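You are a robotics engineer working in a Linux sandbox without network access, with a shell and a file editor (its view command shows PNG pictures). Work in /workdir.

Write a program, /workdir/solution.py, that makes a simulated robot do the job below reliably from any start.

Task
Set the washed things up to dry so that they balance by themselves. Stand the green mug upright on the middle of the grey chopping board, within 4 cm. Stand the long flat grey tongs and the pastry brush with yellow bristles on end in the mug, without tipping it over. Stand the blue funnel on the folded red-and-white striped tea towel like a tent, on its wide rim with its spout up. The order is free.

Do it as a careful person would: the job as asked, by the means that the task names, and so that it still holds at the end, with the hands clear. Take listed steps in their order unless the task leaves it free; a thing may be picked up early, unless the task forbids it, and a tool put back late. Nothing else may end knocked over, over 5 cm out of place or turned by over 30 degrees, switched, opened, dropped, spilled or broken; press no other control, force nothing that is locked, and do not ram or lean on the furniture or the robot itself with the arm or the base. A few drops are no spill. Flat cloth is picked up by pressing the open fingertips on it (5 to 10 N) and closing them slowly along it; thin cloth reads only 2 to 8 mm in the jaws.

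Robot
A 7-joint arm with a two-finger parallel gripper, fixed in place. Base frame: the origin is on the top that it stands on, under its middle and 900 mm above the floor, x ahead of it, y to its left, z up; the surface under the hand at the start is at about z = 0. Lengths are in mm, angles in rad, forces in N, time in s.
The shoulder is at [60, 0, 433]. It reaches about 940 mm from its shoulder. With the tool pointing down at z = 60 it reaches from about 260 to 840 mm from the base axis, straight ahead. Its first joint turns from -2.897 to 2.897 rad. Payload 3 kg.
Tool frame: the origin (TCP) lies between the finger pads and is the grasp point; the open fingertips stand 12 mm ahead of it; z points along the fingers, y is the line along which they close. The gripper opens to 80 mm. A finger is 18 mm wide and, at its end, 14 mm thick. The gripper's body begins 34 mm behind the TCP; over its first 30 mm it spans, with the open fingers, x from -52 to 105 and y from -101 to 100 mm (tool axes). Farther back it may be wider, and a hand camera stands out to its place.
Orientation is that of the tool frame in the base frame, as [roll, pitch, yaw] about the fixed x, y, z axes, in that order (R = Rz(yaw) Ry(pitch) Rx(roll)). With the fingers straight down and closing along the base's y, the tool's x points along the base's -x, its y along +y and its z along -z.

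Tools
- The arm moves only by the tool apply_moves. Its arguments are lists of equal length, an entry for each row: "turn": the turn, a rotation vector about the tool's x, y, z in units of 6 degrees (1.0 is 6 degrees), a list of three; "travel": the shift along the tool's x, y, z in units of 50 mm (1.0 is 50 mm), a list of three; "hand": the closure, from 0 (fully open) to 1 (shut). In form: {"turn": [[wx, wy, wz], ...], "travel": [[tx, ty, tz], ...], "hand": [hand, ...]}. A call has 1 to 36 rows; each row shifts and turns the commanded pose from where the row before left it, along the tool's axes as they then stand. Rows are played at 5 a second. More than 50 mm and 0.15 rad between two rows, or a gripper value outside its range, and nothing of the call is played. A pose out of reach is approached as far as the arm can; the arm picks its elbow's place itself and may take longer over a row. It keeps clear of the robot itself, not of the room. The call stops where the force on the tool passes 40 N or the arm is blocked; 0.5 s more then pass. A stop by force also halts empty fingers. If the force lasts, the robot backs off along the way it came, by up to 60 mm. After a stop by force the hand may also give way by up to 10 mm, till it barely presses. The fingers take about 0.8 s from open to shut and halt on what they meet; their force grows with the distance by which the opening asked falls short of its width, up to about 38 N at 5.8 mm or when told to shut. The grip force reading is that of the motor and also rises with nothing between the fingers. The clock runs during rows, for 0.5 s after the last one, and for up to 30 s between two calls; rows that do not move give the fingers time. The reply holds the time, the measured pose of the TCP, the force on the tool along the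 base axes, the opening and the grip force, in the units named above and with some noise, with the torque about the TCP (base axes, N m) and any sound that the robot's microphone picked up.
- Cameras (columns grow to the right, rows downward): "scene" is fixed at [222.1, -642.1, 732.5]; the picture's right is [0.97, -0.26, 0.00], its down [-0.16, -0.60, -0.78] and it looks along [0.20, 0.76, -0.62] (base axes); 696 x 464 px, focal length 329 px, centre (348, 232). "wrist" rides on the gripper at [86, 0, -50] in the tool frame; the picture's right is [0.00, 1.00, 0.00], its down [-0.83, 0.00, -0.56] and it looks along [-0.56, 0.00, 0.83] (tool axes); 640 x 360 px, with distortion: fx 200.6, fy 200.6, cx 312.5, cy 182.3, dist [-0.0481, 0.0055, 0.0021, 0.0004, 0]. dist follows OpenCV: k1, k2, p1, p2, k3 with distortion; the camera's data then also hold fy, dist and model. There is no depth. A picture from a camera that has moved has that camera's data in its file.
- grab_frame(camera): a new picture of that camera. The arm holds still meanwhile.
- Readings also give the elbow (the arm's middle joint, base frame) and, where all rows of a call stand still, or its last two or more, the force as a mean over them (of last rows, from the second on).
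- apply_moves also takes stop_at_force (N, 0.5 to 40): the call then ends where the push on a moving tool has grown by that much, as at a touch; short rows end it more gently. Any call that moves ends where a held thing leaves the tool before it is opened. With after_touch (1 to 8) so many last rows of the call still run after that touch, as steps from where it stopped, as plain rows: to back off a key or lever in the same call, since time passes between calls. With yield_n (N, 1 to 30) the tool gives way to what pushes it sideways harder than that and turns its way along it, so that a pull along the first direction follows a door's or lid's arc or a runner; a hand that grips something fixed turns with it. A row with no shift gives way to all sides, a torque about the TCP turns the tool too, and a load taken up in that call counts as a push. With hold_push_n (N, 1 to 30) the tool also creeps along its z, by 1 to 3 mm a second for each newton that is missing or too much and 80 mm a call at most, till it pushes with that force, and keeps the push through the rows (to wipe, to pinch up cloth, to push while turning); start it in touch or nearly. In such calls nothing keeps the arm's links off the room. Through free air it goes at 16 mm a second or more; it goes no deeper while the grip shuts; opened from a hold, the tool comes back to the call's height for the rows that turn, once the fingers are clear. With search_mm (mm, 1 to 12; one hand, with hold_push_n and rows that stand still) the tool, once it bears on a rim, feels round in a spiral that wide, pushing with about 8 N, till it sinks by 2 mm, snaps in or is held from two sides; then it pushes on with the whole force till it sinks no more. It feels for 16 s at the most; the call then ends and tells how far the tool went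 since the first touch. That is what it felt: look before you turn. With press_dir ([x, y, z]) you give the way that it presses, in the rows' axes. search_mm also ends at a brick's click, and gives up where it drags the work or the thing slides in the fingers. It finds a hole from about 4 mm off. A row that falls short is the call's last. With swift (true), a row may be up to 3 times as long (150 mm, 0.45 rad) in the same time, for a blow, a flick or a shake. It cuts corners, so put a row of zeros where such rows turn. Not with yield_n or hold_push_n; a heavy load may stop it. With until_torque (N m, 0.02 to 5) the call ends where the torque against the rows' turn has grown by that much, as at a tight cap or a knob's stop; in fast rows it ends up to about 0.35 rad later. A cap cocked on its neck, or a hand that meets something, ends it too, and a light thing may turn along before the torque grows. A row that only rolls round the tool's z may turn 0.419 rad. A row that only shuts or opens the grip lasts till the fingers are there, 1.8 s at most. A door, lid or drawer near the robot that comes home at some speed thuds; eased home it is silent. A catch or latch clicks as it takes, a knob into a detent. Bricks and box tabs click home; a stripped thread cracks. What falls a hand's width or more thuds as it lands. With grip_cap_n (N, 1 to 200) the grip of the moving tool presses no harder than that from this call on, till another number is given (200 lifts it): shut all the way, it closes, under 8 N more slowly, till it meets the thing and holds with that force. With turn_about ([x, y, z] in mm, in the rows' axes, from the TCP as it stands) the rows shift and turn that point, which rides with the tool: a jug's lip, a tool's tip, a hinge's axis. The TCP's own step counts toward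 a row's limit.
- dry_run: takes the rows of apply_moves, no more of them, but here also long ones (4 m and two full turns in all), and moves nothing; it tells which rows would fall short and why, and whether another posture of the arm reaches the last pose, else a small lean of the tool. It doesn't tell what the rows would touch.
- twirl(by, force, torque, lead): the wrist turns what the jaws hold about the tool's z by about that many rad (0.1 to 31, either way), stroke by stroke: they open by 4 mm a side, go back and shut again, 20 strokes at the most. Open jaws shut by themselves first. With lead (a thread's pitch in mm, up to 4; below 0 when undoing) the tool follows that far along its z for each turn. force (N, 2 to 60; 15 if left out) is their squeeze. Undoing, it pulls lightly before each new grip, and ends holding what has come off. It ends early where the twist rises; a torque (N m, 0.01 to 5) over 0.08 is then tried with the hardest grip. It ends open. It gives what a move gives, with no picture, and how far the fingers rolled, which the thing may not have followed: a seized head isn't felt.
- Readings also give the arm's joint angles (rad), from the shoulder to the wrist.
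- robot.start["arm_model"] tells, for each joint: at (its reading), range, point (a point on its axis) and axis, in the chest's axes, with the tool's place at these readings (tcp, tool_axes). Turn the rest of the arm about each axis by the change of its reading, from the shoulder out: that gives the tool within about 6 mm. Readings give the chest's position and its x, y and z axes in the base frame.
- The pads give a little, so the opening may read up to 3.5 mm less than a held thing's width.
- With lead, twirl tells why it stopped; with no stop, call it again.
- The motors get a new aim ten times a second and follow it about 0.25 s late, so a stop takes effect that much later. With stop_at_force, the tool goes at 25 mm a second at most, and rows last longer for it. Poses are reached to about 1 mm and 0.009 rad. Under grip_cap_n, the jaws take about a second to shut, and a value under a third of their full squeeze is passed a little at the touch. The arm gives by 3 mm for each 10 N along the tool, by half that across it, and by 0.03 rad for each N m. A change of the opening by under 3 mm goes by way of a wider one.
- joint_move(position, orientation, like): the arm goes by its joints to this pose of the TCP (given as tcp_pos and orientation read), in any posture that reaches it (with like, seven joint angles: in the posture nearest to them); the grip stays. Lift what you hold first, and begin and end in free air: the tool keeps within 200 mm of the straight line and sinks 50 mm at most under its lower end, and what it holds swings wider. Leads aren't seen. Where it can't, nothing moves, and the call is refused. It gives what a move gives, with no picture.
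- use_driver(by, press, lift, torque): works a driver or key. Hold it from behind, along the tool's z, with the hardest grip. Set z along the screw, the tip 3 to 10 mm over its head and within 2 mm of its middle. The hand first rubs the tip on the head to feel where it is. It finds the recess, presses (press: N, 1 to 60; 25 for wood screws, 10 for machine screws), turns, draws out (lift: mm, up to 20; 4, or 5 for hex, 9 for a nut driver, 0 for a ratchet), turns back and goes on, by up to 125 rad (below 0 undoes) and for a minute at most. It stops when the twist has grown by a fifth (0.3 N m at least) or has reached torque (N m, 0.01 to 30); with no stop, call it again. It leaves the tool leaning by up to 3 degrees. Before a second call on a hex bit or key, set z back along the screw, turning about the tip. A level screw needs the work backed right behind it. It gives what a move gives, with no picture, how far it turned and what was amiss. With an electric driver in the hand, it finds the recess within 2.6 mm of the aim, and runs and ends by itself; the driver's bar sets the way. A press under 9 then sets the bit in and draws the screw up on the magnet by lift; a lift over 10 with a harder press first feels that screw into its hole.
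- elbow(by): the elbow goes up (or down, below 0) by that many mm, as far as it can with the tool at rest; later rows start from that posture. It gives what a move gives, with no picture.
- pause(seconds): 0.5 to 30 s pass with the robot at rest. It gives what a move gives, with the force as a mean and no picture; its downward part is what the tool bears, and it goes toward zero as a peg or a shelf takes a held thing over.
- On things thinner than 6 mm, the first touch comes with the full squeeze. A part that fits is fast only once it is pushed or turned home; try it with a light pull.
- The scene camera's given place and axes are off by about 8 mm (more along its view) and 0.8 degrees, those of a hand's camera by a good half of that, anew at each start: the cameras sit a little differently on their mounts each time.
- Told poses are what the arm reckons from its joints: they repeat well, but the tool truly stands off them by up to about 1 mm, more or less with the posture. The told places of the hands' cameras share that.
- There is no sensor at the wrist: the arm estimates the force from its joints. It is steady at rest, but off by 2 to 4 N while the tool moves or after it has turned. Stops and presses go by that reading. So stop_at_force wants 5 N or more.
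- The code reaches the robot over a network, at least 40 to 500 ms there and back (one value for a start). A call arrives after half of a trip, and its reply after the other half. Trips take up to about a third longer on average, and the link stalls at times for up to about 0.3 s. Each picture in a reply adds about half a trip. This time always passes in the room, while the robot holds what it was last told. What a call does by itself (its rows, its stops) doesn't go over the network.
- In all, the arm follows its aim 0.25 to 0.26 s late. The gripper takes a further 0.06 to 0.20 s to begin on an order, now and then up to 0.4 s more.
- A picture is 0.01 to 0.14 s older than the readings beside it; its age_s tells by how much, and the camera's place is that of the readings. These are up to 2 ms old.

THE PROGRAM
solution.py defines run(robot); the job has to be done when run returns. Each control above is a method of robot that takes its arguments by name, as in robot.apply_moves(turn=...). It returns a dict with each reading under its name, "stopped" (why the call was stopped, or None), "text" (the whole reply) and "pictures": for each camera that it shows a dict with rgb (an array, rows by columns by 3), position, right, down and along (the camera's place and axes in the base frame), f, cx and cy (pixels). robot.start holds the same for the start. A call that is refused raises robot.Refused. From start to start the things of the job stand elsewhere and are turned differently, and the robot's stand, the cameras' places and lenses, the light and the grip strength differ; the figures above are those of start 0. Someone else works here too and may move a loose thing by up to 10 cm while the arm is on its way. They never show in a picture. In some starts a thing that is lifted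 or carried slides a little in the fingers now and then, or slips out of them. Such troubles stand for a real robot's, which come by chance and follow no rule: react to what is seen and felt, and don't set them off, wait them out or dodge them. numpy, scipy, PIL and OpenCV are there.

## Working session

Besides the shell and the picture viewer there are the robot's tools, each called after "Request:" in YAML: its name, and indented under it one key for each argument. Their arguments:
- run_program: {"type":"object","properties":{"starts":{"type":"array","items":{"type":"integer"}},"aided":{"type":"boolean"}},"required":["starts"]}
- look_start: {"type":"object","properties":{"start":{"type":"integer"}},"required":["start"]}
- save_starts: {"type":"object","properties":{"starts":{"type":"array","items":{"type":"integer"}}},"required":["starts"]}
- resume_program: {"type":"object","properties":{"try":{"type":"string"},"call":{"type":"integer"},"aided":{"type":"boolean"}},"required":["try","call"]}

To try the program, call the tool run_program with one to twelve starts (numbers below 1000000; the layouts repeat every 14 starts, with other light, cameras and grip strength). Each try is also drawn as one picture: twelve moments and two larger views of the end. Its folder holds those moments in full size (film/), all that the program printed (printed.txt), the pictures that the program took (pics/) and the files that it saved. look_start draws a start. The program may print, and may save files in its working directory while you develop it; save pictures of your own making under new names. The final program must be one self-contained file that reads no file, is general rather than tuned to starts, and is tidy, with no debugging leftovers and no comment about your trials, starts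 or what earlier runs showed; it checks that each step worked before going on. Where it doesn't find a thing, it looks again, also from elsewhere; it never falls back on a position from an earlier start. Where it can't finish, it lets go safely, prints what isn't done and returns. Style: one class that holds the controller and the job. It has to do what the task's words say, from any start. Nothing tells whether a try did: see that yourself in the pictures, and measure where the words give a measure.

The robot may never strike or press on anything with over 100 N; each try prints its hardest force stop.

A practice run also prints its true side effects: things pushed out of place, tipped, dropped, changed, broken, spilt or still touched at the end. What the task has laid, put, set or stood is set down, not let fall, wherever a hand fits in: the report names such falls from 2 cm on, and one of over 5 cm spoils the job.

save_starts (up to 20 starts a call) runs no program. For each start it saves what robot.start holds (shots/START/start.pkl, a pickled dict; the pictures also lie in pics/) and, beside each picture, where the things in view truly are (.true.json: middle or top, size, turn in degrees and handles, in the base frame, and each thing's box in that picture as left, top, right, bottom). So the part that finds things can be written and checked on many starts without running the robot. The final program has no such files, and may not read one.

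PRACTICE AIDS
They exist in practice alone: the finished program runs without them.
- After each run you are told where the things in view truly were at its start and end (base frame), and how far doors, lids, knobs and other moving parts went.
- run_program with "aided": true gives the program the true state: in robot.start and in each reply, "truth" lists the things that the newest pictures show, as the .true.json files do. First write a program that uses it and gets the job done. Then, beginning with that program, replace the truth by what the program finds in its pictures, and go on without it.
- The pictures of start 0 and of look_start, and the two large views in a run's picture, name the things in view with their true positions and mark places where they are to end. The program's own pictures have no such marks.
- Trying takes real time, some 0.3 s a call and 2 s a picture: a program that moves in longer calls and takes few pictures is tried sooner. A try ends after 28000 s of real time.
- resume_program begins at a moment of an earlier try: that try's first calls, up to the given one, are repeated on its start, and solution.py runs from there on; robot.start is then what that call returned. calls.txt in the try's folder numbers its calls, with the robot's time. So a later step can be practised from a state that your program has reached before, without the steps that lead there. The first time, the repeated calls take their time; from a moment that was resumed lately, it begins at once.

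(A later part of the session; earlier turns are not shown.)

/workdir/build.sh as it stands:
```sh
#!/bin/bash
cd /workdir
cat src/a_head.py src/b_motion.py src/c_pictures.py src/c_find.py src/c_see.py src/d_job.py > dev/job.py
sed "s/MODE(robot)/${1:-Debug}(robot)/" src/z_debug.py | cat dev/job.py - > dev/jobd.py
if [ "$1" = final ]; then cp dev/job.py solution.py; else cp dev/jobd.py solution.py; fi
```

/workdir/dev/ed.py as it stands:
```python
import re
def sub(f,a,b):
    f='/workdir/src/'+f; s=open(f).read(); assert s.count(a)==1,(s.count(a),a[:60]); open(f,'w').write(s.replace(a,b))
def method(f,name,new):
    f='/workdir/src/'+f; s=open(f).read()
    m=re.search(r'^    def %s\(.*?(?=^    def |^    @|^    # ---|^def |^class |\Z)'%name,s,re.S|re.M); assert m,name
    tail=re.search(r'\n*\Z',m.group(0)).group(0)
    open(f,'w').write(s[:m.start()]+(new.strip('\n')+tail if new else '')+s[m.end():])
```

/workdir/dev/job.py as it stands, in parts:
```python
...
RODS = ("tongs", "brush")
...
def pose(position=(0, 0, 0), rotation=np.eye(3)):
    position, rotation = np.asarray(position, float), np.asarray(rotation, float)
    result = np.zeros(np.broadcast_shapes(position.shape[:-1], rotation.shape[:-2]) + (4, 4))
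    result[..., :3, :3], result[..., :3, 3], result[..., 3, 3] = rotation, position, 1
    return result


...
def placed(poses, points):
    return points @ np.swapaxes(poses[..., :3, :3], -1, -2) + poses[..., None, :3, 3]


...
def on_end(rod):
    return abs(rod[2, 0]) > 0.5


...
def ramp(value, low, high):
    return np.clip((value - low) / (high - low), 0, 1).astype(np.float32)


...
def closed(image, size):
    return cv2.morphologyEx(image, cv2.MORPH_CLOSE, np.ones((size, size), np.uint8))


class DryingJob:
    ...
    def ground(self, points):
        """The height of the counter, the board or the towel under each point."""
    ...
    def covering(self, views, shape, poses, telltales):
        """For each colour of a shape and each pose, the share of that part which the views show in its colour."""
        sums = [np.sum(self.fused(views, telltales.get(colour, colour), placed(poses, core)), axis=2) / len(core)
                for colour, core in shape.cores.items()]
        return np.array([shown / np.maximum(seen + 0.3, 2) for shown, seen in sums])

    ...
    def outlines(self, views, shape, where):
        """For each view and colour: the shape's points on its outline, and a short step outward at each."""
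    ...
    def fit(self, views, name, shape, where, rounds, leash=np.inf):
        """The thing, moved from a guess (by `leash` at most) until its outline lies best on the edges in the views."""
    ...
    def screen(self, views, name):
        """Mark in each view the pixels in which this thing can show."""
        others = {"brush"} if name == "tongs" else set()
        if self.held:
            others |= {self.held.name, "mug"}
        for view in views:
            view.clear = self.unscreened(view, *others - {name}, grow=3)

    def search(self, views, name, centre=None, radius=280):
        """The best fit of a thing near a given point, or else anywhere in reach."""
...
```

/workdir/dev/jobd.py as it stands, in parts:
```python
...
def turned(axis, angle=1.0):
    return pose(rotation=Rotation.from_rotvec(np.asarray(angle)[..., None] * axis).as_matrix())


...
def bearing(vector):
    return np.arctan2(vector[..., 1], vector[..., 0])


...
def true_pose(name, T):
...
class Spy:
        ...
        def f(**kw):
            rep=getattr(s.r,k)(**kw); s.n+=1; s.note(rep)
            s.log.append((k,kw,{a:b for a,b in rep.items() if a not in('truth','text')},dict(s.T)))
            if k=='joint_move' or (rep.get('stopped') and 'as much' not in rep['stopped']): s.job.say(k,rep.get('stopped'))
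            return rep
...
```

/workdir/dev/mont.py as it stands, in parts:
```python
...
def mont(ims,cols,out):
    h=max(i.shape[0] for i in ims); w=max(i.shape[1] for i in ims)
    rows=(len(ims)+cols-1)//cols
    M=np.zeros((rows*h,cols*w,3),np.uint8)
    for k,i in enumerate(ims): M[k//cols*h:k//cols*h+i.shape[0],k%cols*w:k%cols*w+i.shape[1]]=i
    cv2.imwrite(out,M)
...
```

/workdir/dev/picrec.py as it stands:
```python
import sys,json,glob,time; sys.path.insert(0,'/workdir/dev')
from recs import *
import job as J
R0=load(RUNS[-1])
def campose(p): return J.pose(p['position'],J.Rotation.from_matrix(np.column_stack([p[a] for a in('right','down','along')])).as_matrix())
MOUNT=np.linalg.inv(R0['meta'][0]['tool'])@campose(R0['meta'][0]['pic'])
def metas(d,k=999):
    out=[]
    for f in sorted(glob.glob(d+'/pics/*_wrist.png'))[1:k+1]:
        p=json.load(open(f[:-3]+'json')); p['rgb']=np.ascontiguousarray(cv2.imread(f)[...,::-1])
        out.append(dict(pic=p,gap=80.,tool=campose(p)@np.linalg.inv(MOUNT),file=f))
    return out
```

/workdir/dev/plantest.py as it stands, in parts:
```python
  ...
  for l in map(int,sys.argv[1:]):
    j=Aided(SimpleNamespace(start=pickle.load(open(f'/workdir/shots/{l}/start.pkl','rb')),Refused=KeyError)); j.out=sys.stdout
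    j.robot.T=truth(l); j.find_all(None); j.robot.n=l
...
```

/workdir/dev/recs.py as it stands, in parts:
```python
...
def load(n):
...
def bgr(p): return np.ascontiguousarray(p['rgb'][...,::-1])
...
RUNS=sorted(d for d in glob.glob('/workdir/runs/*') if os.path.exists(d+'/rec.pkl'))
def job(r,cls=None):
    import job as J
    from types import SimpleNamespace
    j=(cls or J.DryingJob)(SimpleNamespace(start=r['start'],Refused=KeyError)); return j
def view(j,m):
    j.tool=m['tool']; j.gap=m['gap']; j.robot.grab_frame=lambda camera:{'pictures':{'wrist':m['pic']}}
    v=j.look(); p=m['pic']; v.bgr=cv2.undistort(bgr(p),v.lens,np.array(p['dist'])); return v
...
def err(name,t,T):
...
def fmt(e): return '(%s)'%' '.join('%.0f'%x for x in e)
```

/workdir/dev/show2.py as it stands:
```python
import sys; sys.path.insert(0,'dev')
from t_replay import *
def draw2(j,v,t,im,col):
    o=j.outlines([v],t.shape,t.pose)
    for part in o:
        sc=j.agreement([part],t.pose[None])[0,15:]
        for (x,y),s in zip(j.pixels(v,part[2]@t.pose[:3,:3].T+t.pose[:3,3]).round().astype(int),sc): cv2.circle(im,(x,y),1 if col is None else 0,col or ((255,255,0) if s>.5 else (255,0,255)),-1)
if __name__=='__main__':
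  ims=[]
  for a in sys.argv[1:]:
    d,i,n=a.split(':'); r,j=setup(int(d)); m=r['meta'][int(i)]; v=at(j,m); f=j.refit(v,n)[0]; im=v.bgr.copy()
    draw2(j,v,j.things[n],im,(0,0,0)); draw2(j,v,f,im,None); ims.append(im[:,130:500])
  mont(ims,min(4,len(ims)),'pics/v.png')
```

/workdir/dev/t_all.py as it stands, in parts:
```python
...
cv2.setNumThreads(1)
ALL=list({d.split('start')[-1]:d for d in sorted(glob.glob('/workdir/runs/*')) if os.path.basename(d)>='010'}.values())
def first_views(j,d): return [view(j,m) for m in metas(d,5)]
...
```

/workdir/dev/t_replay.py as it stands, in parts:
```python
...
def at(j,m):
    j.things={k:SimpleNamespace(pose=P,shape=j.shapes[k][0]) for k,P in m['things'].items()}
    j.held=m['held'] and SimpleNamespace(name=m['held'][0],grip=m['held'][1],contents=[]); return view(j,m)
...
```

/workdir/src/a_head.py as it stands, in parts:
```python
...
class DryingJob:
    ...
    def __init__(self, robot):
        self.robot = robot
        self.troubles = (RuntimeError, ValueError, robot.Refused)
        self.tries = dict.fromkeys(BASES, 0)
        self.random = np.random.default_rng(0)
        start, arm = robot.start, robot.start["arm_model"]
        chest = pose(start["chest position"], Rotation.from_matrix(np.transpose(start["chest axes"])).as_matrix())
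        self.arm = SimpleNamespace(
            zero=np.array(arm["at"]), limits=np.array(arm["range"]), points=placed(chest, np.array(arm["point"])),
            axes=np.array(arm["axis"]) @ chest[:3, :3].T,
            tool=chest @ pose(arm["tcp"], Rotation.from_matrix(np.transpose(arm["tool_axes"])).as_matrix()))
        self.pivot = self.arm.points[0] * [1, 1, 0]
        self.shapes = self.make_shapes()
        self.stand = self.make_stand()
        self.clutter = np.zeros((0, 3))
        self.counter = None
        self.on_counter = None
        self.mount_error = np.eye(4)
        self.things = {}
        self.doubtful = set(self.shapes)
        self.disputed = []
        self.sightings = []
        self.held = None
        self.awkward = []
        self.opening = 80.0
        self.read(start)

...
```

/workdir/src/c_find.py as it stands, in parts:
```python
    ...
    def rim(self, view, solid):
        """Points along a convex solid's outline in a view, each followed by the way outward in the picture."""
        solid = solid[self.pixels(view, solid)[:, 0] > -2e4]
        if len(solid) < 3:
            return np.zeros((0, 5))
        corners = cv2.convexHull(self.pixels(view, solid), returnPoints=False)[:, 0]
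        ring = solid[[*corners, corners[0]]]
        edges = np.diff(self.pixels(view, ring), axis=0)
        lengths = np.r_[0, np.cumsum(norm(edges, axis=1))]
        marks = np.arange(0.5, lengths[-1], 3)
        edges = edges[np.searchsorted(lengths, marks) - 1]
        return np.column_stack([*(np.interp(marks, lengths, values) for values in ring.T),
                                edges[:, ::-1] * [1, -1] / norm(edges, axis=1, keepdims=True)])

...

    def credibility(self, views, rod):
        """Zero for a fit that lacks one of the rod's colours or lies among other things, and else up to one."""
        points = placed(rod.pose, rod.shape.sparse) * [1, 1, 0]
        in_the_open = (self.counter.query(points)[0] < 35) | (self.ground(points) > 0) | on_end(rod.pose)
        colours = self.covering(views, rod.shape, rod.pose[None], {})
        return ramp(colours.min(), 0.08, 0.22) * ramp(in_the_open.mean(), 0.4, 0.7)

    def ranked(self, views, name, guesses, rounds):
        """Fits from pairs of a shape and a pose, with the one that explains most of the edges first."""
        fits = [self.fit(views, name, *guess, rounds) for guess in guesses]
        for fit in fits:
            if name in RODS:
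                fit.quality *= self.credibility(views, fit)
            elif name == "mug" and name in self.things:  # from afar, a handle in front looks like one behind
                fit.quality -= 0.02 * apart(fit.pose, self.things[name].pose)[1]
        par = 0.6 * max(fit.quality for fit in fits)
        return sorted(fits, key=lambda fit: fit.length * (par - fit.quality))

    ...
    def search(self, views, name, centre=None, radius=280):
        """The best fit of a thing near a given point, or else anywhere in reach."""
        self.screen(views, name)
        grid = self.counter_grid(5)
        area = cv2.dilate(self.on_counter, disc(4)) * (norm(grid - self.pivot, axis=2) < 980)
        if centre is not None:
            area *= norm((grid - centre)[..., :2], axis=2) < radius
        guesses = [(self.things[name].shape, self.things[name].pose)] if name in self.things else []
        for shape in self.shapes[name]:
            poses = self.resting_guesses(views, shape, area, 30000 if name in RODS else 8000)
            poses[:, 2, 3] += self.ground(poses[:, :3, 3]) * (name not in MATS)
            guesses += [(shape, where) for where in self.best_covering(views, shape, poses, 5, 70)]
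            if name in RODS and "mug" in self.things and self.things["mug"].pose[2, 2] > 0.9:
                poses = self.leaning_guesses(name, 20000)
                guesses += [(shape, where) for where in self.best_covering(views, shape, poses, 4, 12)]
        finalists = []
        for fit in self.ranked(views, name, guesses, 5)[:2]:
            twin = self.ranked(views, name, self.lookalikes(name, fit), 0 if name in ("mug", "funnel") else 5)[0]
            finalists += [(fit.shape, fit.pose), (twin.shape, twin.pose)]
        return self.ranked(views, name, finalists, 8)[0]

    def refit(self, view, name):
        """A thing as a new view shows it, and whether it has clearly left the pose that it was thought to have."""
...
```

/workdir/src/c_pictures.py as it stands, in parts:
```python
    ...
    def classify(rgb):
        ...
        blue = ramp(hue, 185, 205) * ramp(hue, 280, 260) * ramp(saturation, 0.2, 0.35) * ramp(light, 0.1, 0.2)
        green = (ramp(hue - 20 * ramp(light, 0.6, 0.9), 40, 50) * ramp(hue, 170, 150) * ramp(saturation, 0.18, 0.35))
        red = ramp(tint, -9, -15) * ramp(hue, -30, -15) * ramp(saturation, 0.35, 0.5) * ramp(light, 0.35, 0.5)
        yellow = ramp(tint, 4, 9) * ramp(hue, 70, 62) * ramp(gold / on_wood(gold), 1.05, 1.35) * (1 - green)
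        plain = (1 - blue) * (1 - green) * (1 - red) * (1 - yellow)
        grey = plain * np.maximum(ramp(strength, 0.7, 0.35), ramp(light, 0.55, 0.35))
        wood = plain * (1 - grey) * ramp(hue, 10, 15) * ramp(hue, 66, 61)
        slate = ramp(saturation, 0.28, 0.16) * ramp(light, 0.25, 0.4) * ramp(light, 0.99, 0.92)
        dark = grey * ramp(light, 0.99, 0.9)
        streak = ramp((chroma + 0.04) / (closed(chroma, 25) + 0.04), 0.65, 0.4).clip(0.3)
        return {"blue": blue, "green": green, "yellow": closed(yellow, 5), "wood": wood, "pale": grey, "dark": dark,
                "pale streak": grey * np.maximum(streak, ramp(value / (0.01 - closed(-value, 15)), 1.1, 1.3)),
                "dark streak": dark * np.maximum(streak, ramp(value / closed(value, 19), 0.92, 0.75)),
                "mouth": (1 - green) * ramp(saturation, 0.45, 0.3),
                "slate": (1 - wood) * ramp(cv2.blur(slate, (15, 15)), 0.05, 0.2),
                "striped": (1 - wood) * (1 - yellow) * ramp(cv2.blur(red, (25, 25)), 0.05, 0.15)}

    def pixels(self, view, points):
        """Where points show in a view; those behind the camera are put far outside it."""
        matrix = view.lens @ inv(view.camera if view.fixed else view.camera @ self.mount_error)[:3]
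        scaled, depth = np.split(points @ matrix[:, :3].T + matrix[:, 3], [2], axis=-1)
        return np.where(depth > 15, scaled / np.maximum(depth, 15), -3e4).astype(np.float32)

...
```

```bash
cd /workdir && python - <<'E'
import glob,pickle,os,numpy as np
for d in sorted(glob.glob('runs/*')):
    if os.path.exists(d+'/old.pkl'):
        s,t=pickle.load(open(d+'/old.pkl','rb')); print(d[5:].replace('_start',':'),' '.join('%d'%(100*x[2]) for x in t.values()),end=' | ')
    elif os.path.basename(d)>='010' and len(glob.glob(d+'/pics/*wrist.png'))<6: print('NOPICS',d,end=' | ')
E
```

```text
010:155 91 66 79 59 77 65 | 010:158 87 77 75 73 92 92 | 010:161 94 74 79 66 91 90 | 010:162 96 79 74 73 91 90 | 010:163 79 63 30 52 72 73 | 010:164 96 77 77 83 89 82 | 010:165 92 74 68 66 90 89 | 010:166 81 51 85 60 87 77 | 010:167 94 78 66 70 85 89 | 011:169 95 77 85 73 92 88 | 011:176 97 70 84 70 90 92 | 011:180 87 65 85 58 89 84 | 012:182 95 75 86 69 88 90 | 012:184 82 55 80 53 87 89 | 012:185 95 77 85 74 90 91 | 012:186 89 80 76 81 93 93 | 012:187 89 47 76 48 82 85 | 012:188 93 76 84 74 89 84 | 012:189 95 65 84 69 92 88 | 012:191 81 62 78 59 79 87 | 012:192 95 68 73 73 86 77 | 012:193 95 73 72 72 93 90 | 013:1009 94 69 85 74 92 86 | 013:1011 93 68 83 65 90 91 | 013:1012 86 80 69 75 91 92 | 013:1013 92 66 74 59 83 91 | 013:1014 96 73 85 76 91 90 | 013:1017 91 77 81 72 84 90 | 013:1018 96 78 71 83 87 83 | NOPICS runs/015_start1008 | NOPICS runs/016_start1016 | NOPICS runs/017_start1015 | 018:1020 89 73 87 73 93 90 | 018:1024 90 78 76 68 88 92 | 018:1026 91 74 74 77 93 92 | 018:1028 96 76 86 80 91 89 | 018:1031 91 82 82 81 88 91 | 018:1032 92 73 67 71 79 78 | 019:2000 92 70 83 72 90 90 | 019:2002 95 77 86 75 87 87 | 019:2003 96 79 83 80 93 88 | 019:2004 82 68 84 59 75 86 | 019:2005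 93 72 83 65 89 91 | 019:2006 89 82 72 80 92 92 | 019:2007 96 81 74 74 88 93 | 019:2008 96 76 82 79 85 89 | 019:2009 91 75 79 64 88 83 | 019:2010 97 78 75 83 90 88 | 019:2011 88 78 83 69 87 90 | 020:1010 90 84 79 73 86 91 | 021:1019 95 75 68 70 91 91 | 021:1021 87 75 65 64 75 84 | 023:2001 92 61 79 77 87 83 | 024:3000 89 73 75 73 92 92 | 024:3001 89 65 78 61 83 92 | 024:3002 91 72 84 66 87 90 | 024:3003 91 80 77 71 89 87 | 024:3004 96 77 83 80 83 91 | 024:3007 94 76 75 66 90 90 | 024:3008 92 80 86 80 94 90 | 024:3009 88 75 61 61 42 74 | 024:3010 94 75 85 67 89 87 | 024:3011 90 66 81 62 91 86 | 024:3012 91 61 87 62 89 88 | 024:3013 93 65 85 64 90 91 | 
```

```bash
cd /workdir && cp -r src src_bak_024 && cat > dev/t_tongs.py <<'E'
"""Tongs search on cached surveys: true quality, shift, and best false quality with the tongs hidden."""
import sys; sys.path.insert(0,'/workdir/dev')
from picrec import *
from show2 import draw2
from multiprocessing import Pool
cv2.setNumThreads(1)
ALL=[d for d in sorted(glob.glob('/workdir/runs/*')) if os.path.exists(d+'/old.pkl')]
def setup(d,k=5):
    j=job(R0); s,t=pickle.load(open(d+'/old.pkl','rb')); j.__dict__.update(s)
    j.things={n:J.SimpleNamespace(pose=P,shape=j.shapes[n][i],quality=q) for n,(P,i,q) in t.items()}
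    return j,[view(j,m) for m in metas(d,k)]
def one(d,n='tongs'):
    j,vs=setup(d); old=j.things.pop(n); j.things.pop('brush'); f=j.search(vs,n); D=J.inv(old.pose)@f.pose
    big=[np.vstack([J.placed(old.pose,p)+o for o in ([8,8,0],[-8,8,0],[8,-8,0],[-8,-8,0])]) for _,p in old.shape.pieces]
    for v in vs: v.screens=v.screens+big
    g=j.search(vs,n); o=j.outlines(vs,g.shape,g.pose); crop=np.zeros((200,200,3),np.uint8)
    if o:
        v=max(o,key=lambda p:len(p[2]))[0]; im=v.bgr.copy(); draw2(j,v,g,im,(255,255,0)); x,y=j.pixels(v,g.pose[:3,3]); crop=cv2.getRectSubPix(im,(200,200),(float(np.clip(x,100,540)),float(np.clip(y,100,260))))
        cv2.putText(crop,'%s %.2f'%(d.split('start')[-1],g.quality),(2,12),0,.45,(255,0,0),1)
    return '%s %.2f>%.2f %s f%.2f'%(d.split('start')[-1],old.quality,f.quality,fmt(D[:3,3]) if abs(D[:3,3]).max()>2.5 else '',g.quality),g.quality,crop
if __name__=='__main__':
    with Pool(2) as p: R=p.map(one,[d for d in ALL if len(sys.argv)<2 or any(d.endswith('start'+a) or '/'+a+'_' in d for a in sys.argv[1:])],1)
    print('; '.join(r[0] for r in R)); mont([r[2] for r in sorted(R,key=lambda r:-r[1])[:12]],6,'pics/v.png')
E
export OMP_NUM_THREADS=1; time python dev/t_tongs.py 024 155 163 191 2004 1021 1032
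python - <<'E'
import sys; sys.path.insert(0,'dev')
from ed import *
sub('c_pictures.py','''        dark = grey * ramp(light, 0.99, 0.9)
''','''        dip = value / (closed(value, 19) + 0.01)
        dark = np.maximum(grey * ramp(light, 0.99, 0.9), (1 - blue) * (1 - green) * ramp(dip, 0.8, 0.62))
''')
sub('c_pictures.py','ramp(value / closed(value, 19), 0.92, 0.75)','ramp(dip, 0.92, 0.75)')
E
./build.sh final; time python dev/t_tongs.py 024 155 163 191 2004 1021 1032
```

```text
155 0.78>0.78  f0.68; 163 0.73>0.72  f0.20; 191 0.80>0.80  f0.38; 1032 0.79>0.79  f0.46; 2004 0.76>0.76  f0.64; 1021 0.75>0.75  f0.48; 3000 0.92>0.92  f0.42; 3001 0.83>0.83  f0.60; 3002 0.87>0.87  f0.41; 3003 0.90>0.90  f0.58; 3004 0.84>0.91 (1 2 -5) f0.51; 3007 0.91>0.91  f0.52; 3008 0.95>0.95  f0.44; 3009 0.43>0.43  f0.42; 3010 0.90>0.90  f0.53; 3011 0.92>0.92  f0.27; 3012 0.89>0.89  f0.58; 3013 0.91>0.90  f0.45
155 0.78>0.88  f0.64; 163 0.73>0.85  f0.51; 191 0.80>0.86  f0.41; 1032 0.79>0.86  f0.41; 2004 0.76>0.79  f0.64; 1021 0.75>0.90  f0.49; 3000 0.92>0.93  f0.40; 3001 0.83>0.84  f0.63; 3002 0.87>0.90  f0.54; 3003 0.90>0.91  f0.60; 3004 0.84>0.85  f0.50; 3007 0.91>0.91  f0.43; 3008 0.95>0.93  f0.60; 3009 0.43>0.72  f0.50; 3010 0.90>0.91  f0.38; 3011 0.92>0.93  f0.39; 3012 0.89>0.78 (1 -0 5) f0.58; 3013 0.91>0.91  f0.62
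real	1m51.250s
user	3m35.739s
sys	0m0.873s

real	1m50.729s
user	3m35.668s
sys	0m0.880s
```

View /workdir/pics/v.png

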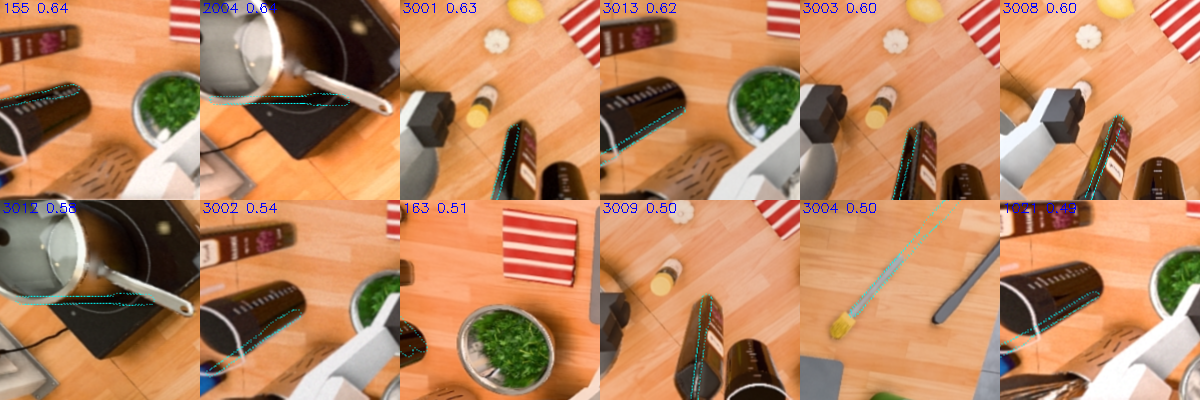

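```bash
cd /workdir && cat > /tmp/t3.py <<'E'
import sys; sys.path.insert(0,'/workdir/dev')
from t_tongs import *
def feats(j,vs,f):
    pts=J.placed(f.pose,f.shape.sparse)*[1,1,0]; side=np.cross(J.Z,f.pose[:3,0])
    o=[]
    for off,tol in((30,15),(40,25)):
        s=[(j.counter.query(pts+k*off*side)[0]<tol)|(j.ground(pts+k*off*side)>0) for k in(1,-1)]; o.append(min(s[0].mean(),s[1].mean()))
    return 'q%.2f n%d st%.2f dk%.2f op%.2f,%.2f d%.0f'%(f.quality,f.length,j.covering(vs,f.shape,f.pose[None],J.TELLTALES).min(),j.covering(vs,f.shape,f.pose[None],{}).min(),*o,np.median(j.counter.query(pts)[0]))
def one(d,n='tongs'):
    j,vs=setup(d); old=j.things.pop(n); f=j.search(vs,n); s=d.split('start')[-1]+' '+feats(j,vs,f)
    big=[np.vstack([J.placed(old.pose,p)+o for o in ([8,8,0],[-8,8,0],[8,-8,0],[-8,-8,0])]) for _,p in old.shape.pieces]
    for v in vs: v.screens=v.screens+big
    return s+'  |  '+feats(j,vs,j.search(vs,n))
if __name__=='__main__':
    with Pool(2) as p: print('\n'.join(p.map(one,[d for d in ALL if any(d.endswith('start'+a) or '/'+a+'_' in d for a in sys.argv[1:])],1)))
    j,vs=setup('/workdir/runs/024_start3009',13); j.things.pop('tongs'); f=j.search(vs,'tongs'); print(f.pose[:3,3],feats(j,vs,f))
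E
export OMP_NUM_THREADS=1; python /tmp/t3.py 024 155 163 191 2004 1021 1032 2011 2010
```

```text
155 q0.88 n429 st0.88 dk0.88 op0.88,0.91 d7  |  q0.67 n131 st0.38 dk0.38 op0.07,0.10 d20
163 q0.85 n418 st0.83 dk0.83 op0.97,1.00 d3  |  q0.38 n178 st0.20 dk0.30 op0.12,0.13 d9
191 q0.86 n395 st0.84 dk0.87 op0.59,0.64 d8  |  q0.41 n146 st0.32 dk0.33 op0.19,0.25 d15
1032 q0.86 n370 st0.86 dk0.87 op0.41,0.45 d3  |  q0.46 n264 st0.47 dk0.62 op0.22,0.37 d20
2004 q0.79 n481 st0.72 dk0.75 op0.84,0.84 d3  |  q0.64 n195 st0.38 dk0.46 op0.27,0.37 d25
2010 q0.85 n401 st0.85 dk0.86 op0.78,0.84 d5  |  q0.44 n230 st0.49 dk0.50 op0.06,0.06 d7
2011 q0.88 n431 st0.87 dk0.91 op0.86,0.91 d8  |  q0.48 n259 st0.38 dk0.84 op0.00,0.00 d18
1021 q0.90 n487 st0.91 dk0.91 op1.00,1.00 d5  |  q0.49 n218 st0.56 dk0.66 op0.19,0.22 d18
3000 q0.93 n549 st0.93 dk0.93 op1.00,1.00 d5  |  q0.41 n778 st0.31 dk0.83 op0.00,0.00 d10
3001 q0.84 n454 st0.89 dk0.92 op0.69,0.74 d4  |  q0.63 n176 st0.51 dk0.53 op0.39,0.72 d28
3002 q0.90 n463 st0.91 dk0.91 op0.91,1.00 d4  |  q0.54 n187 st0.41 dk0.57 op0.18,0.22 d15
3003 q0.91 n468 st0.92 dk0.92 op1.00,1.00 d4  |  q0.59 n183 st0.57 dk0.57 op0.51,0.69 d26
3004 q0.85 n375 st0.84 dk0.84 op0.78,0.84 d4  |  q0.54 n154 st0.39 dk0.40 op0.09,0.36 d16
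3007 q0.91 n568 st0.92 dk0.93 op1.00,1.00 d6  |  q0.43 n281 st0.45 dk0.52 op0.18,0.21 d8
3008 q0.94 n455 st0.92 dk0.92 op0.83,0.83 d5  |  q0.61 n184 st0.53 dk0.53 op0.63,0.81 d24
3009 q0.72 n508 st0.71 dk0.74 op1.00,1.00 d4  |  q0.48 n245 st0.54 dk0.54 op0.52,0.58 d17
3010 q0.91 n381 st0.92 dk0.92 op1.00,1.00 d5  |  q0.55 n134 st0.38 dk0.49 op0.28,0.34 d29
3011 q0.93 n408 st0.91 dk0.91 op0.91,0.95 d9  |  q0.39 n317 st0.47 dk0.50 op0.06,0.10 d9
3012 q0.78 n417 st0.76 dk0.79 op0.84,0.84 d5  |  q0.58 n194 st0.37 dk0.48 op0.28,0.36 d27
3013 q0.91 n444 st0.90 dk0.91 op1.00,1.00 d3  |  q0.48 n191 st0.50 dk0.50 op0.24,0.49 d19
[769.82273049 352.10612426 132.49258439] q0.12 n593 st0.21 dk0.28 op0.69,0.88 d3
```

```bash
cd /workdir && cat > /tmp/t4.py <<'E'
import sys; sys.path.insert(0,'/workdir/dev')
from t_tongs import *
np.set_printoptions(suppress=True,precision=2,linewidth=160)
j,vs=setup('/workdir/runs/024_start3009',13); old=j.things.pop('tongs'); j.screen(vs,'tongs')
print('true cover',j.covering(vs,old.shape,old.pose[None],J.TELLTALES).ravel(),[np.isnan(v.colours['dark streak']).sum() for v in vs])
f=j.fit(vs,'tongs',old.shape,old.pose,5); print(f.quality,f.length)
rk=j.ranked
def ranked(views,name,guesses,rounds):
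    r=rk(views,name,guesses,rounds); print('guesses',[g[1][:3,3].round().astype(int).tolist() for g in guesses]); print('  ->',[(x.pose[:3,3].round().astype(int).tolist(),round(float(x.quality),2),x.length) for x in r[:4]]); return r
j.ranked=ranked
j.search(vs,'tongs')
E
export OMP_NUM_THREADS=1; python /tmp/t4.py
```

```text
true cover [0.72] [np.int64(0), np.int64(0), np.int64(0), np.int64(0), np.int64(0), np.int64(0), np.int64(0), np.int64(0), np.int64(0), np.int64(0), np.int64(0), np.int64(0), np.int64(0)]
0.7106552104525695 1117
guesses [[65, -435, 8], [90, -360, 8], [-65, -330, 8], [25, -495, 7], [20, -295, 7], [771, 347, 134], [784, 336, 135], [775, 358, 138], [783, 351, 142], [62, -440, 12], [30, -294, 12], [95, -359, 12], [22, -504, 12], [819, -556, 12], [773, 345, 134], [769, 358, 134], [787, 346, 141], [787, 331, 135], [68, -450, 13], [104, -339, 13], [33, -295, 13], [37, -367, 13], [-33, -341, 13], [770, 357, 141], [779, 348, 138], [782, 334, 136], [797, 416, 139]]
  -> [([774, 350, 132], 0.09, 899), ([772, 348, 130], 0.1, 588), ([773, 341, 130], 0.09, 710), ([774, 346, 131], 0.09, 565)]
guesses [[774, 350, 132], [774, 350, 132], [774, 350, 132], [774, 350, 132], [774, 350, 132], [774, 350, 132], [774, 350, 132], [774, 350, 132], [774, 350, 132], [774, 350, 132], [774, 350, 132], [774, 350, 132]]
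  -> [([775, 350, 132], 0.09, 894), ([773, 351, 132], 0.11, 598), ([772, 339, 127], 0.09, 823), ([771, 348, 132], 0.09, 717)]
guesses [[772, 348, 130], [772, 348, 130], [772, 348, 130], [772, 348, 130], [772, 348, 130], [772, 348, 130], [772, 348, 130], [772, 348, 130], [772, 348, 130], [772, 348, 130], [772, 348, 130], [772, 348, 130]]
  -> [([772, 348, 129], 0.11, 616), ([771, 347, 130], 0.1, 817), ([774, 342, 130], 0.1, 596), ([772, 349, 131], 0.09, 594)]
guesses [[774, 350, 132], [775, 350, 132], [772, 348, 130], [772, 348, 129]]
  -> [([772, 348, 130], 0.12, 616), ([772, 348, 129], 0.11, 610), ([775, 350, 132], 0.09, 880), ([774, 350, 132], 0.09, 898)]
```

```bash
cd /workdir && python - <<'E'
import sys; sys.path.insert(0,'dev')
from ed import *
sub('c_pictures.py','dip = value / (closed(value, 19) + 0.01)','dip = (value + 0.08) / (closed(value, 19) + 0.08)')
sub('c_pictures.py','ramp(dip, 0.8, 0.62)','ramp(dip, 0.82, 0.65)')
sub('c_pictures.py','ramp(dip, 0.92, 0.75)','ramp(dip, 0.93, 0.77)')
method('c_find.py','credibility','''
    def in_the_open(self, points):
        """Which points lie over a mat, or over or close by the bare counter."""
        return (self.counter.query(points * [1, 1, 0], distance_upper_bound=22)[0] < 22) | (self.ground(points) > 0)

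    def credibility(self, views, rod):
        """Zero for a fit that lacks one of the rod's colours or lies among other things, and else up to one."""
        free = self.in_the_open(placed(rod.pose, rod.shape.sparse)) | on_end(rod.pose)
        colours = self.covering(views, rod.shape, rod.pose[None], {})
        return ramp(colours.min(), 0.08, 0.22) * ramp(free.mean(), 0.35, 0.7)
''')
sub('c_find.py','''        if centre is not None:
''','''        if name in RODS:
            area *= self.in_the_open(grid)
        if centre is not None:
''')
E
./build.sh final; export OMP_NUM_THREADS=1; python /tmp/t4.py | cut -c1-330; time python dev/t_tongs.py
```

```text
true cover [0.71] [np.int64(0), np.int64(0), np.int64(0), np.int64(0), np.int64(0), np.int64(0), np.int64(0), np.int64(0), np.int64(0), np.int64(0), np.int64(0), np.int64(0), np.int64(0)]
0.7011153880517195 1115
155 0.78>0.87  f0.63; 158 0.93>0.92  f0.38; 161 0.91>0.92  f0.44; 162 0.91>0.91  f0.35; 163 0.73>0.85  f0.44; 164 0.89>0.89  f0.50; 165 0.91>0.92  f0.47; 166 0.87>0.92  f0.35; 167 0.85>0.92  f0.46; 169 0.93>0.91  f0.37; 176 0.91>0.90  f0.37; 180 0.89>0.93  f0.34; 182 0.89>0.91  f0.42; 184 0.88>0.79 (1 -0 5) f0.54; 185 0.91>0.92  f0.39; 186 0.94>0.94  f0.39; 187 0.83>0.88  f0.43; 188 0.90>0.91  f0.35; 189 0.92>0.90  f0.40; 191 0.80>0.86  f0.29; 192 0.87>0.89  f0.28; 193 0.94>0.94  f0.44; 1009 0.92>0.90  f0.51; 1011 0.91>0.92  f0.37; 1012 0.91>0.94  f0.41; 1013 0.84>0.85  f0.35; 1014 0.91>0.92  f0.44; 1017 0.84>0.88  f0.35; 1018 0.87>0.89  f0.39; 1020 0.94>0.93  f0.44; 1024 0.88>0.89  f0.55; 1026 0.93>0.93  f0.39; 1028 0.91>0.91  f0.58; 1031 0.88>0.88  f0.37; 1032 0.79>0.86 (-3 -0 -0) f0.40; 2000 0.91>0.92  f0.47; 2002 0.87>0.90  f0.44; 2003 0.93>0.92  f0.35; 2004 0.76>0.79  f0.58; 2005 0.90>0.91  f0.40; 2006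 0.93>0.91  f0.40; 2007 0.88>0.89  f0.40; 2008 0.85>0.90  f0.46; 2009 0.88>0.91  f0.37; 2010 0.90>0.84 (1 -2 5) f0.40; 2011 0.87>0.88  f0.49; 1010 0.86>0.87  f0.42; 1019 0.92>0.92  f0.37; 1021 0.75>0.90  f0.42; 2001 0.88>0.91  f0.37; 3000 0.92>0.94  f0.39; 3001 0.83>0.84  f0.42; 3002 0.87>0.90  f0.44; 3003 0.90>0.91  f0.37; 3004 0.84>0.85  f0.50; 3007 0.91>0.91  f0.42; 3008 0.95>0.94  f0.45; 3009 0.43>0.71  f0.39; 3010 0.90>0.90  f0.38; 3011 0.92>0.93  f0.42; 3012 0.89>0.78 (0 -0 5) f0.41; 3013 0.91>0.91  f0.38Traceback (most recent call last):
  File "/tmp/t4.py", line 11, in <module>
    j.search(vs,'tongs')
    ~~~~~~~~^^^^^^^^^^^^
  File "/workdir/dev/job.py", line 730, in search
    for fit in self.ranked(views, name, guesses, 5)[:2]:
               ~~~~~~~~~~~^^^^^^^^^^^^^^^^^^^^^^^^^
  File "/tmp/t4.py", line 9, in ranked
    r=rk(views,name,guesses,rounds); print('guesses',[g[1][:3,3].round().astype(int).tolist() for g in guesses]); print('  ->',[(x.pose[:3,3].round().astype(int).tolist(),round(float(x.quality),2),x.length) for x in r[:4]]); return r
  File "/workdir/dev/job.py", line 685, in ranked
    fits = [self.fit(views, name, *guess, rounds) for guess in guesses]
            ~~~~~~~~^^^^^^^^^^^^^^^^^^^^^^^^^^^^^
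  File "/workdir/dev/job.py", line 663, in fit
    outlines, tether = self.outlines(views, shape, where), placed(where, shape.sparse)
                       ~~~~~~~~~~~~~^^^^^^^^^^^^^^^^^^^^^
  File "/workdir/dev/job.py", line 606, in outlines
    shown = (sampled(clear, pixels - 2 * normals) - sampled(covered, pixels + 2 * normals))[0] > 0.6
             ~~~~~~~^^^^^^^^^^^^^^^^^^^^^^^^^^^^^
  File "/workdir/dev/job.py", line 108, in sampled
    return cv2.remap(image, np.asarray(pixels, np.float32), None, cv2.INTER_LINEAR)
           ~~~~~~~~~^^^^^^^^^^^^^^^^^^^^^^^^^^^^^^^^^^^^^^^^^^^^^^^^^^^^^^^^^^^^^^^
cv2.error: OpenCV(4.12.0) /io/opencv/modules/imgproc/src/imgwarp.cpp:1713: error: (-215:Assertion failed) dst.cols < SHRT_MAX && dst.rows < SHRT_MAX && src.cols < SHRT_MAX && src.rows < SHRT_MAX in function 'remap'


real	7m3.866s
user	13m43.603s
sys	0m1.811s
```

```bash
cd /workdir && python - <<'E'
import sys; sys.path.insert(0,'dev')
from ed import *
sub('c_find.py','marks = np.arange(0.5, lengths[-1], 3)','marks = np.arange(0.5, lengths[-1], max(3, lengths[-1] / 2000))')
sub('a_head.py','(RuntimeError, ValueError, robot.Refused)','(RuntimeError, ValueError, cv2.error, robot.Refused)')
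E
./build.sh final; export OMP_NUM_THREADS=1; python /tmp/t4.py | cut -c1-200 | tail -1
cat > dev/t_rods.py <<'E'
"""Rod fits in recorded close-up, held and inspection views."""
import sys; sys.path.insert(0,'dev')
from t_replay import *
def one(d):
    r,j=setup(d); M=r['meta']; out=[]; tag=d.split('start')[-1]
    for i,m in enumerate(M):
        if 'tongs' not in m['things'] or not m['T']: continue
        if m['why'][-1]=='pick':
            v=at(j,m); n=min(('mug','funnel',*RODS),key=lambda n:np.linalg.norm((m['things'][n]-m['tool'])[:2,3]))
            if n=='tongs': f,mv=j.refit(v,n); out.append(('hover',tag,i,f.quality,mv,err(n,f,m['T'])))
        if m['held'] and m['held'][0]=='tongs':
            v=at(j,m); n='tongs'; f,mv=j.refit(v,n); D=inv(j.things[n].pose)@f.pose
            out.append(('held',tag,i,f.quality,mv,np.r_[D[:3,3],np.degrees(np.arccos(min(1,D[0,0])))]))
        if 'inspect' in m['why'] and 'survey' not in m['why'] and (i+1==len(M) or 'inspect' not in M[i+1]['why']):
            vs=[at(j,x) for x in M[i-2:i+1] if x['why']==m['why']]; T=m['T']
            for n in RODS:
                P=true_pose(n,T)
                if np.linalg.norm((P-(m['tool']+M[i-1]['tool'])/2)[:2,3])>190: continue
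                f=j.things[n]=j.search(vs,n,j.things[n].pose[:3,3]); out.append(('see '+n+'^'*int(abs(P[2,0])>.5),tag,i,f.quality,False,err(n,f,T)))
    return out
if __name__=='__main__':
    with Pool(2) as p: R=sum(p.map(one,[d for d in RUNS if any('/'+a+'_' in d for a in sys.argv[1:]) and os.path.exists(d+'/state.pkl')],1),[])
    for k in sorted({r[0] for r in R}):
        S=[r for r in R if r[0]==k]; E=abs(np.array([r[5] for r in S]))
        print(k,len(S),'q',np.percentile([r[3] for r in S],[0,10,50]).round(2),'err med',np.median(E,0).round(1),'max',E.max(0).round())
        print('   ',' '.join('%s:%d %.2f%s%s'%(r[1],r[2],r[3],fmt(r[5]),'!'*int(r[4])) for r in S if r[4] or r[3]<.52 or (k!='held' and abs(r[5]).max()>12)))
E
time python dev/t_rods.py 012 014 018 020 021
```

```text
  -> [([525, 432, 7], 0.7, 1116), ([525, 432, 7], 0.7, 1109), ([523, 432, 7], 0.66, 1105), ([523, 433, 7], 0.66, 1107)]
held 66 q [0.66 0.8  0.86] err med [0.1 0.5 0.5 0.7] max [1. 3. 3. 3.]
    
hover 24 q [0.74 0.82 0.86] err med [2.2 0.3 0.5 0.5] max [9. 2. 6. 2.]
    
see brush 18 q [0.81 0.87 0.9 ] err med [0.7 0.5 0.2 1.3] max [2. 2. 0. 1.]
    
see tongs 3 q [0.84 0.86 0.9 ] err med [0.3 0.5 0.3 0.4] max [1. 1. 5. 1.]
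    
see tongs^ 21 q [0.68 0.69 0.74] err med [0.7 1.4 4.4 1.9] max [5. 6. 7. 3.]
    
real	1m38.379s
user	3m12.285s
sys	0m1.426s
```

```bash
cd /workdir && export OMP_NUM_THREADS=1; mv src src_new; cp -r src_bak_024 src; ./build.sh final; python dev/t_rods.py 012 014 018 020 021; rm -r src; mv src_new src; ./build.sh final; grep -c in_the_open solution.py
```

```text
held 66 q [0.66 0.8  0.86] err med [0.1 0.5 0.6 0.6] max [0. 4. 4. 4.]
    
hover 24 q [0.74 0.82 0.85] err med [2.3 0.3 0.3 0.5] max [9. 2. 6. 2.]
    
see brush 18 q [0.81 0.87 0.9 ] err med [0.7 0.5 0.2 1.3] max [2. 2. 0. 1.]
    
see tongs 3 q [0.81 0.82 0.86] err med [1.4 1.2 0.3 0.3] max [2. 1. 5. 1.]
    
see tongs^ 21 q [0.61 0.66 0.72] err med [0.8 1.1 4.8 1.9] max [3. 5. 7. 3.]
    
3
```

Request:
save_starts:
  starts: [5000,5001,5002,5003,5004,5005,5006,5007,5008,5009,5010,5011,5012,5013,5014,5015,5016,5017,5018,5019]

```text
shots/5000: start.pkl, pics/000_scene.true.json, pics/000_wrist.true.json
shots/5001: start.pkl, pics/000_scene.true.json, pics/000_wrist.true.json
shots/5002: start.pkl, pics/000_scene.true.json, pics/000_wrist.true.json
shots/5003: start.pkl, pics/000_scene.true.json, pics/000_wrist.true.json
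shots/5004: start.pkl, pics/000_scene.true.json, pics/000_wrist.true.json
shots/5005: start.pkl, pics/000_scene.true.json, pics/000_wrist.true.json
shots/5006: start.pkl, pics/000_scene.true.json, pics/000_wrist.true.json
shots/5007: start.pkl, pics/000_scene.true.json, pics/000_wrist.true.json
shots/5008: start.pkl, pics/000_scene.true.json, pics/000_wrist.true.json
shots/5009: start.pkl, pics/000_scene.true.json, pics/000_wrist.true.json
shots/5010: start.pkl, pics/000_scene.true.json, pics/000_wrist.true.json
shots/5011: start.pkl, pics/000_scene.true.json, pics/000_wrist.true.json
shots/5012: start.pkl, pics/000_scene.true.json, pics/000_wrist.true.json
shots/5013: start.pkl, pics/000_scene.true.json, pics/000_wrist.true.json
shots/5014: start.pkl, pics/000_scene.true.json, pics/000_wrist.true.json
shots/5015: start.pkl, pics/000_scene.true.json, pics/000_wrist.true.json
shots/5016: start.pkl, pics/000_scene.true.json, pics/000_wrist.true.json
shots/5017: start.pkl, pics/000_scene.true.json, pics/000_wrist.true.json
shots/5018: start.pkl, pics/000_scene.true.json, pics/000_wrist.true.json
shots/5019: start.pkl, pics/000_scene.true.json, pics/000_wrist.true.json
```

```bash
cd /workdir; ls shots/5000 shots/5000/pics; python -c "
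import json; t=json.load(open('shots/5000/pics/000_wrist.true.json')); print(str(t)[:700])"
```

```text
shots/5000:
pics
start.pkl

shots/5000/pics:
000_scene.json
000_scene.png
000_scene.true.json
000_wrist.json
000_wrist.png
000_wrist.true.json
{'time_s': 0.0, 'things': [{'name': 'mug', 'centre': [583.0, 205.0, 48.0], 'size': [116.0, 78.0, 95.0], 'yaw': -92.0, 'tilt': 0, 'foot_top_z': [0.0, 95.0], 'handles': [[581.0, 152.0, 56.0]], 'box': [230, 191, 286, 246]}, {'name': 'grey chopping board', 'top': [587.0, -57.0, 8.0], 'size': [230.0, 160.0], 'yaw': 3.0}, {'name': 'grey tongs', 'centre': [834.0, 350.0, 7.0], 'size': [304.0, 26.0, 14.0], 'yaw': 37.0, 'tilt': 6, 'foot_top_z': [-2.0, 16.0], 'box': [287, 238, 349, 288]}, {'name': 'yellow pastry brush', 'centre': [358.0, 169.0, 5.0], 'size': [222.0, 36.0, 12.0], 'yaw': 138.0, 'tilt': 1, 'foot_top_z': [-3.0, 13.0], 'box': [197, 46, 267, 151]}, {'name': 'funnel', 'centre': [275.0, -20.0,
```

Request:
save_starts:
  starts: [5020,5021,5022,5023,5024,5025,5026,5027,5028,5029,5030,5031,5032,5033,5034,5035,5036,5037,5038,5039]

```text
shots/5020: start.pkl, pics/000_scene.true.json, pics/000_wrist.true.json
shots/5021: start.pkl, pics/000_scene.true.json, pics/000_wrist.true.json
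shots/5022: start.pkl, pics/000_scene.true.json, pics/000_wrist.true.json
shots/5023: start.pkl, pics/000_scene.true.json, pics/000_wrist.true.json
shots/5024: start.pkl, pics/000_scene.true.json, pics/000_wrist.true.json
shots/5025: start.pkl, pics/000_scene.true.json, pics/000_wrist.true.json
shots/5026: start.pkl, pics/000_scene.true.json, pics/000_wrist.true.json
shots/5027: start.pkl, pics/000_scene.true.json, pics/000_wrist.true.json
shots/5028: start.pkl, pics/000_scene.true.json, pics/000_wrist.true.json
shots/5029: start.pkl, pics/000_scene.true.json, pics/000_wrist.true.json
shots/5030: start.pkl, pics/000_scene.true.json, pics/000_wrist.true.json
shots/5031: start.pkl, pics/000_scene.true.json, pics/000_wrist.true.json
shots/5032: start.pkl, pics/000_scene.true.json, pics/000_wrist.true.json
shots/5033: start.pkl, pics/000_scene.true.json, pics/000_wrist.true.json
shots/5034: start.pkl, pics/000_scene.true.json, pics/000_wrist.true.json
shots/5035: start.pkl, pics/000_scene.true.json, pics/000_wrist.true.json
shots/5036: start.pkl, pics/000_scene.true.json, pics/000_wrist.true.json
shots/5037: start.pkl, pics/000_scene.true.json, pics/000_wrist.true.json
shots/5038: start.pkl, pics/000_scene.true.json, pics/000_wrist.true.json
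shots/5039: start.pkl, pics/000_scene.true.json, pics/000_wrist.true.json
```

Request:
save_starts:
  starts: [5040,5041,5042,5043,5044,5045,5046,5047,5048,5049,5050,5051,5052,5053,5054,5055,5056,5057,5058,5059]

```text
shots/5040: start.pkl, pics/000_scene.true.json, pics/000_wrist.true.json
shots/5041: start.pkl, pics/000_scene.true.json, pics/000_wrist.true.json
shots/5042: start.pkl, pics/000_scene.true.json, pics/000_wrist.true.json
shots/5043: start.pkl, pics/000_scene.true.json, pics/000_wrist.true.json
shots/5044: start.pkl, pics/000_scene.true.json, pics/000_wrist.true.json
shots/5045: start.pkl, pics/000_scene.true.json, pics/000_wrist.true.json
shots/5046: start.pkl, pics/000_scene.true.json, pics/000_wrist.true.json
shots/5047: start.pkl, pics/000_scene.true.json, pics/000_wrist.true.json
shots/5048: start.pkl, pics/000_scene.true.json, pics/000_wrist.true.json
shots/5049: start.pkl, pics/000_scene.true.json, pics/000_wrist.true.json
shots/5050: start.pkl, pics/000_scene.true.json, pics/000_wrist.true.json
shots/5051: start.pkl, pics/000_scene.true.json, pics/000_wrist.true.json
shots/5052: start.pkl, pics/000_scene.true.json, pics/000_wrist.true.json
shots/5053: start.pkl, pics/000_scene.true.json, pics/000_wrist.true.json
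shots/5054: start.pkl, pics/000_scene.true.json, pics/000_wrist.true.json
shots/5055: start.pkl, pics/000_scene.true.json, pics/000_wrist.true.json
shots/5056: start.pkl, pics/000_scene.true.json, pics/000_wrist.true.json
shots/5057: start.pkl, pics/000_scene.true.json, pics/000_wrist.true.json
shots/5058: start.pkl, pics/000_scene.true.json, pics/000_wrist.true.json
shots/5059: start.pkl, pics/000_scene.true.json, pics/000_wrist.true.json
```

Request:
save_starts:
  starts: [5060,5061,5062,5063,5064,5065,5066,5067,5068,5069,5070,5071,5072,5073,5074,5075,5076,5077,5078,5079]

```text
shots/5060: start.pkl, pics/000_scene.true.json, pics/000_wrist.true.json
shots/5061: start.pkl, pics/000_scene.true.json, pics/000_wrist.true.json
shots/5062: start.pkl, pics/000_scene.true.json, pics/000_wrist.true.json
shots/5063: start.pkl, pics/000_scene.true.json, pics/000_wrist.true.json
shots/5064: start.pkl, pics/000_scene.true.json, pics/000_wrist.true.json
shots/5065: start.pkl, pics/000_scene.true.json, pics/000_wrist.true.json
shots/5066: start.pkl, pics/000_scene.true.json, pics/000_wrist.true.json
shots/5067: start.pkl, pics/000_scene.true.json, pics/000_wrist.true.json
shots/5068: start.pkl, pics/000_scene.true.json, pics/000_wrist.true.json
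shots/5069: start.pkl, pics/000_scene.true.json, pics/000_wrist.true.json
shots/5070: start.pkl, pics/000_scene.true.json, pics/000_wrist.true.json
shots/5071: start.pkl, pics/000_scene.true.json, pics/000_wrist.true.json
shots/5072: start.pkl, pics/000_scene.true.json, pics/000_wrist.true.json
shots/5073: start.pkl, pics/000_scene.true.json, pics/000_wrist.true.json
shots/5074: start.pkl, pics/000_scene.true.json, pics/000_wrist.true.json
shots/5075: start.pkl, pics/000_scene.true.json, pics/000_wrist.true.json
shots/5076: start.pkl, pics/000_scene.true.json, pics/000_wrist.true.json
shots/5077: start.pkl, pics/000_scene.true.json, pics/000_wrist.true.json
shots/5078: start.pkl, pics/000_scene.true.json, pics/000_wrist.true.json
shots/5079: start.pkl, pics/000_scene.true.json, pics/000_wrist.true.json
```

```bash
cd /workdir && cat > dev/t_light.py <<'E'
"""Edge quality of each thing near its true pose in the start pictures, to find odd light."""
import sys; sys.path.insert(0,'/workdir/dev')
from picrec import *
from jobd import true_pose
from multiprocessing import Pool
cv2.setNumThreads(1)
def one(d):
    st=pickle.load(open(d+'/start.pkl','rb')); j=job(dict(start=st)); T={t['name']:dict(t,centre=t.get('centre',t.get('top'))) for t in json.load(open(d+'/pics/000_wrist.true.json'))['things']}
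    v=view(j,dict(tool=j.tool,gap=80.,pic=st['pictures']['wrist'])); q=[]
    for n in j.shapes:
        try: P=true_pose(n,T)
        except Exception: P=None
        if P is None: q.append(np.nan); continue
        j.screen([v],n); fs=[j.fit([v],n,s,J.pose(P[:3,3]*[1,1,0])@J.turned(J.Z,J.bearing(P[:3,0]))@s.rests[0],8,leash=40) for s in j.shapes[n]]; f=max(fs,key=lambda f:f.quality)
        q.append(f.quality*f.length/(f.length-15) if f.length>45 else np.nan)
    return int(d.split('/')[-1]),q,v.bgr
if __name__=='__main__':
    with Pool(2) as p: R=p.map(one,sorted(glob.glob('/workdir/shots/*')))
    Q=np.array([r[1] for r in R]); S=np.array([r[0] for r in R]); N=Q.copy()
    for l in range(14): N[S%14==l]-=np.nanmedian(Q[S%14==l],0)
    for k,n in enumerate(('board','towel','mug','funnel','tongs','brush')):
        print(n,np.nanmedian(Q[:,k]).round(2),' '.join('%d:%.2f(%.2f)'%(S[i],Q[i,k],N[i,k]) for i in np.argsort(N[:,k])[:7]))
    ims=[]
    for i in np.argsort(np.nanmin(N,1))[:9]:
        im=cv2.resize(R[i][2],None,fx=.7,fy=.7,interpolation=cv2.INTER_AREA); cv2.putText(im,str(S[i]),(380,20),0,.6,(255,0,0),2); ims.append(im)
    mont(ims,3,'pics/v.png')
E
export OMP_NUM_THREADS=1; python dev/t_light.py 2>&1 | grep -v -i warn
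```

```text
board 0.92 9:0.56(-0.41) 5013:0.57(-0.39) 39:0.54(-0.39) 35:0.52(-0.38) 5056:0.52(-0.33) 12:0.53(-0.33) 10:0.66(-0.28)
towel 0.7 5029:0.42(-0.36) 5000:0.54(-0.32) 5056:0.55(-0.31) 17:0.50(-0.27) 5073:0.46(-0.26) 35:0.46(-0.25) 33:0.48(-0.25)
mug 0.87 5054:0.77(-0.18) 5008:0.75(-0.18) 6:0.71(-0.15) 5038:0.80(-0.15) 5017:0.66(-0.15) 12:0.81(-0.14) 5046:0.73(-0.14)
funnel 0.86 5029:0.51(-0.40) 5000:0.60(-0.33) 5073:0.49(-0.32) 10:0.53(-0.30) 5079:0.52(-0.29) 5046:0.65(-0.28) 33:0.53(-0.28)
tongs 0.94 5021:0.48(-0.49) 5063:0.56(-0.41) 5017:0.64(-0.24) 5045:0.71(-0.17) 39:0.81(-0.14) 12:0.74(-0.12) 5:0.76(-0.11)
brush 0.94 5036:0.00(-0.90) 9:0.65(-0.30) 24:0.61(-0.29) 5050:0.65(-0.25) 5044:0.62(-0.24) 5048:0.67(-0.23) 33:0.71(-0.23)
```

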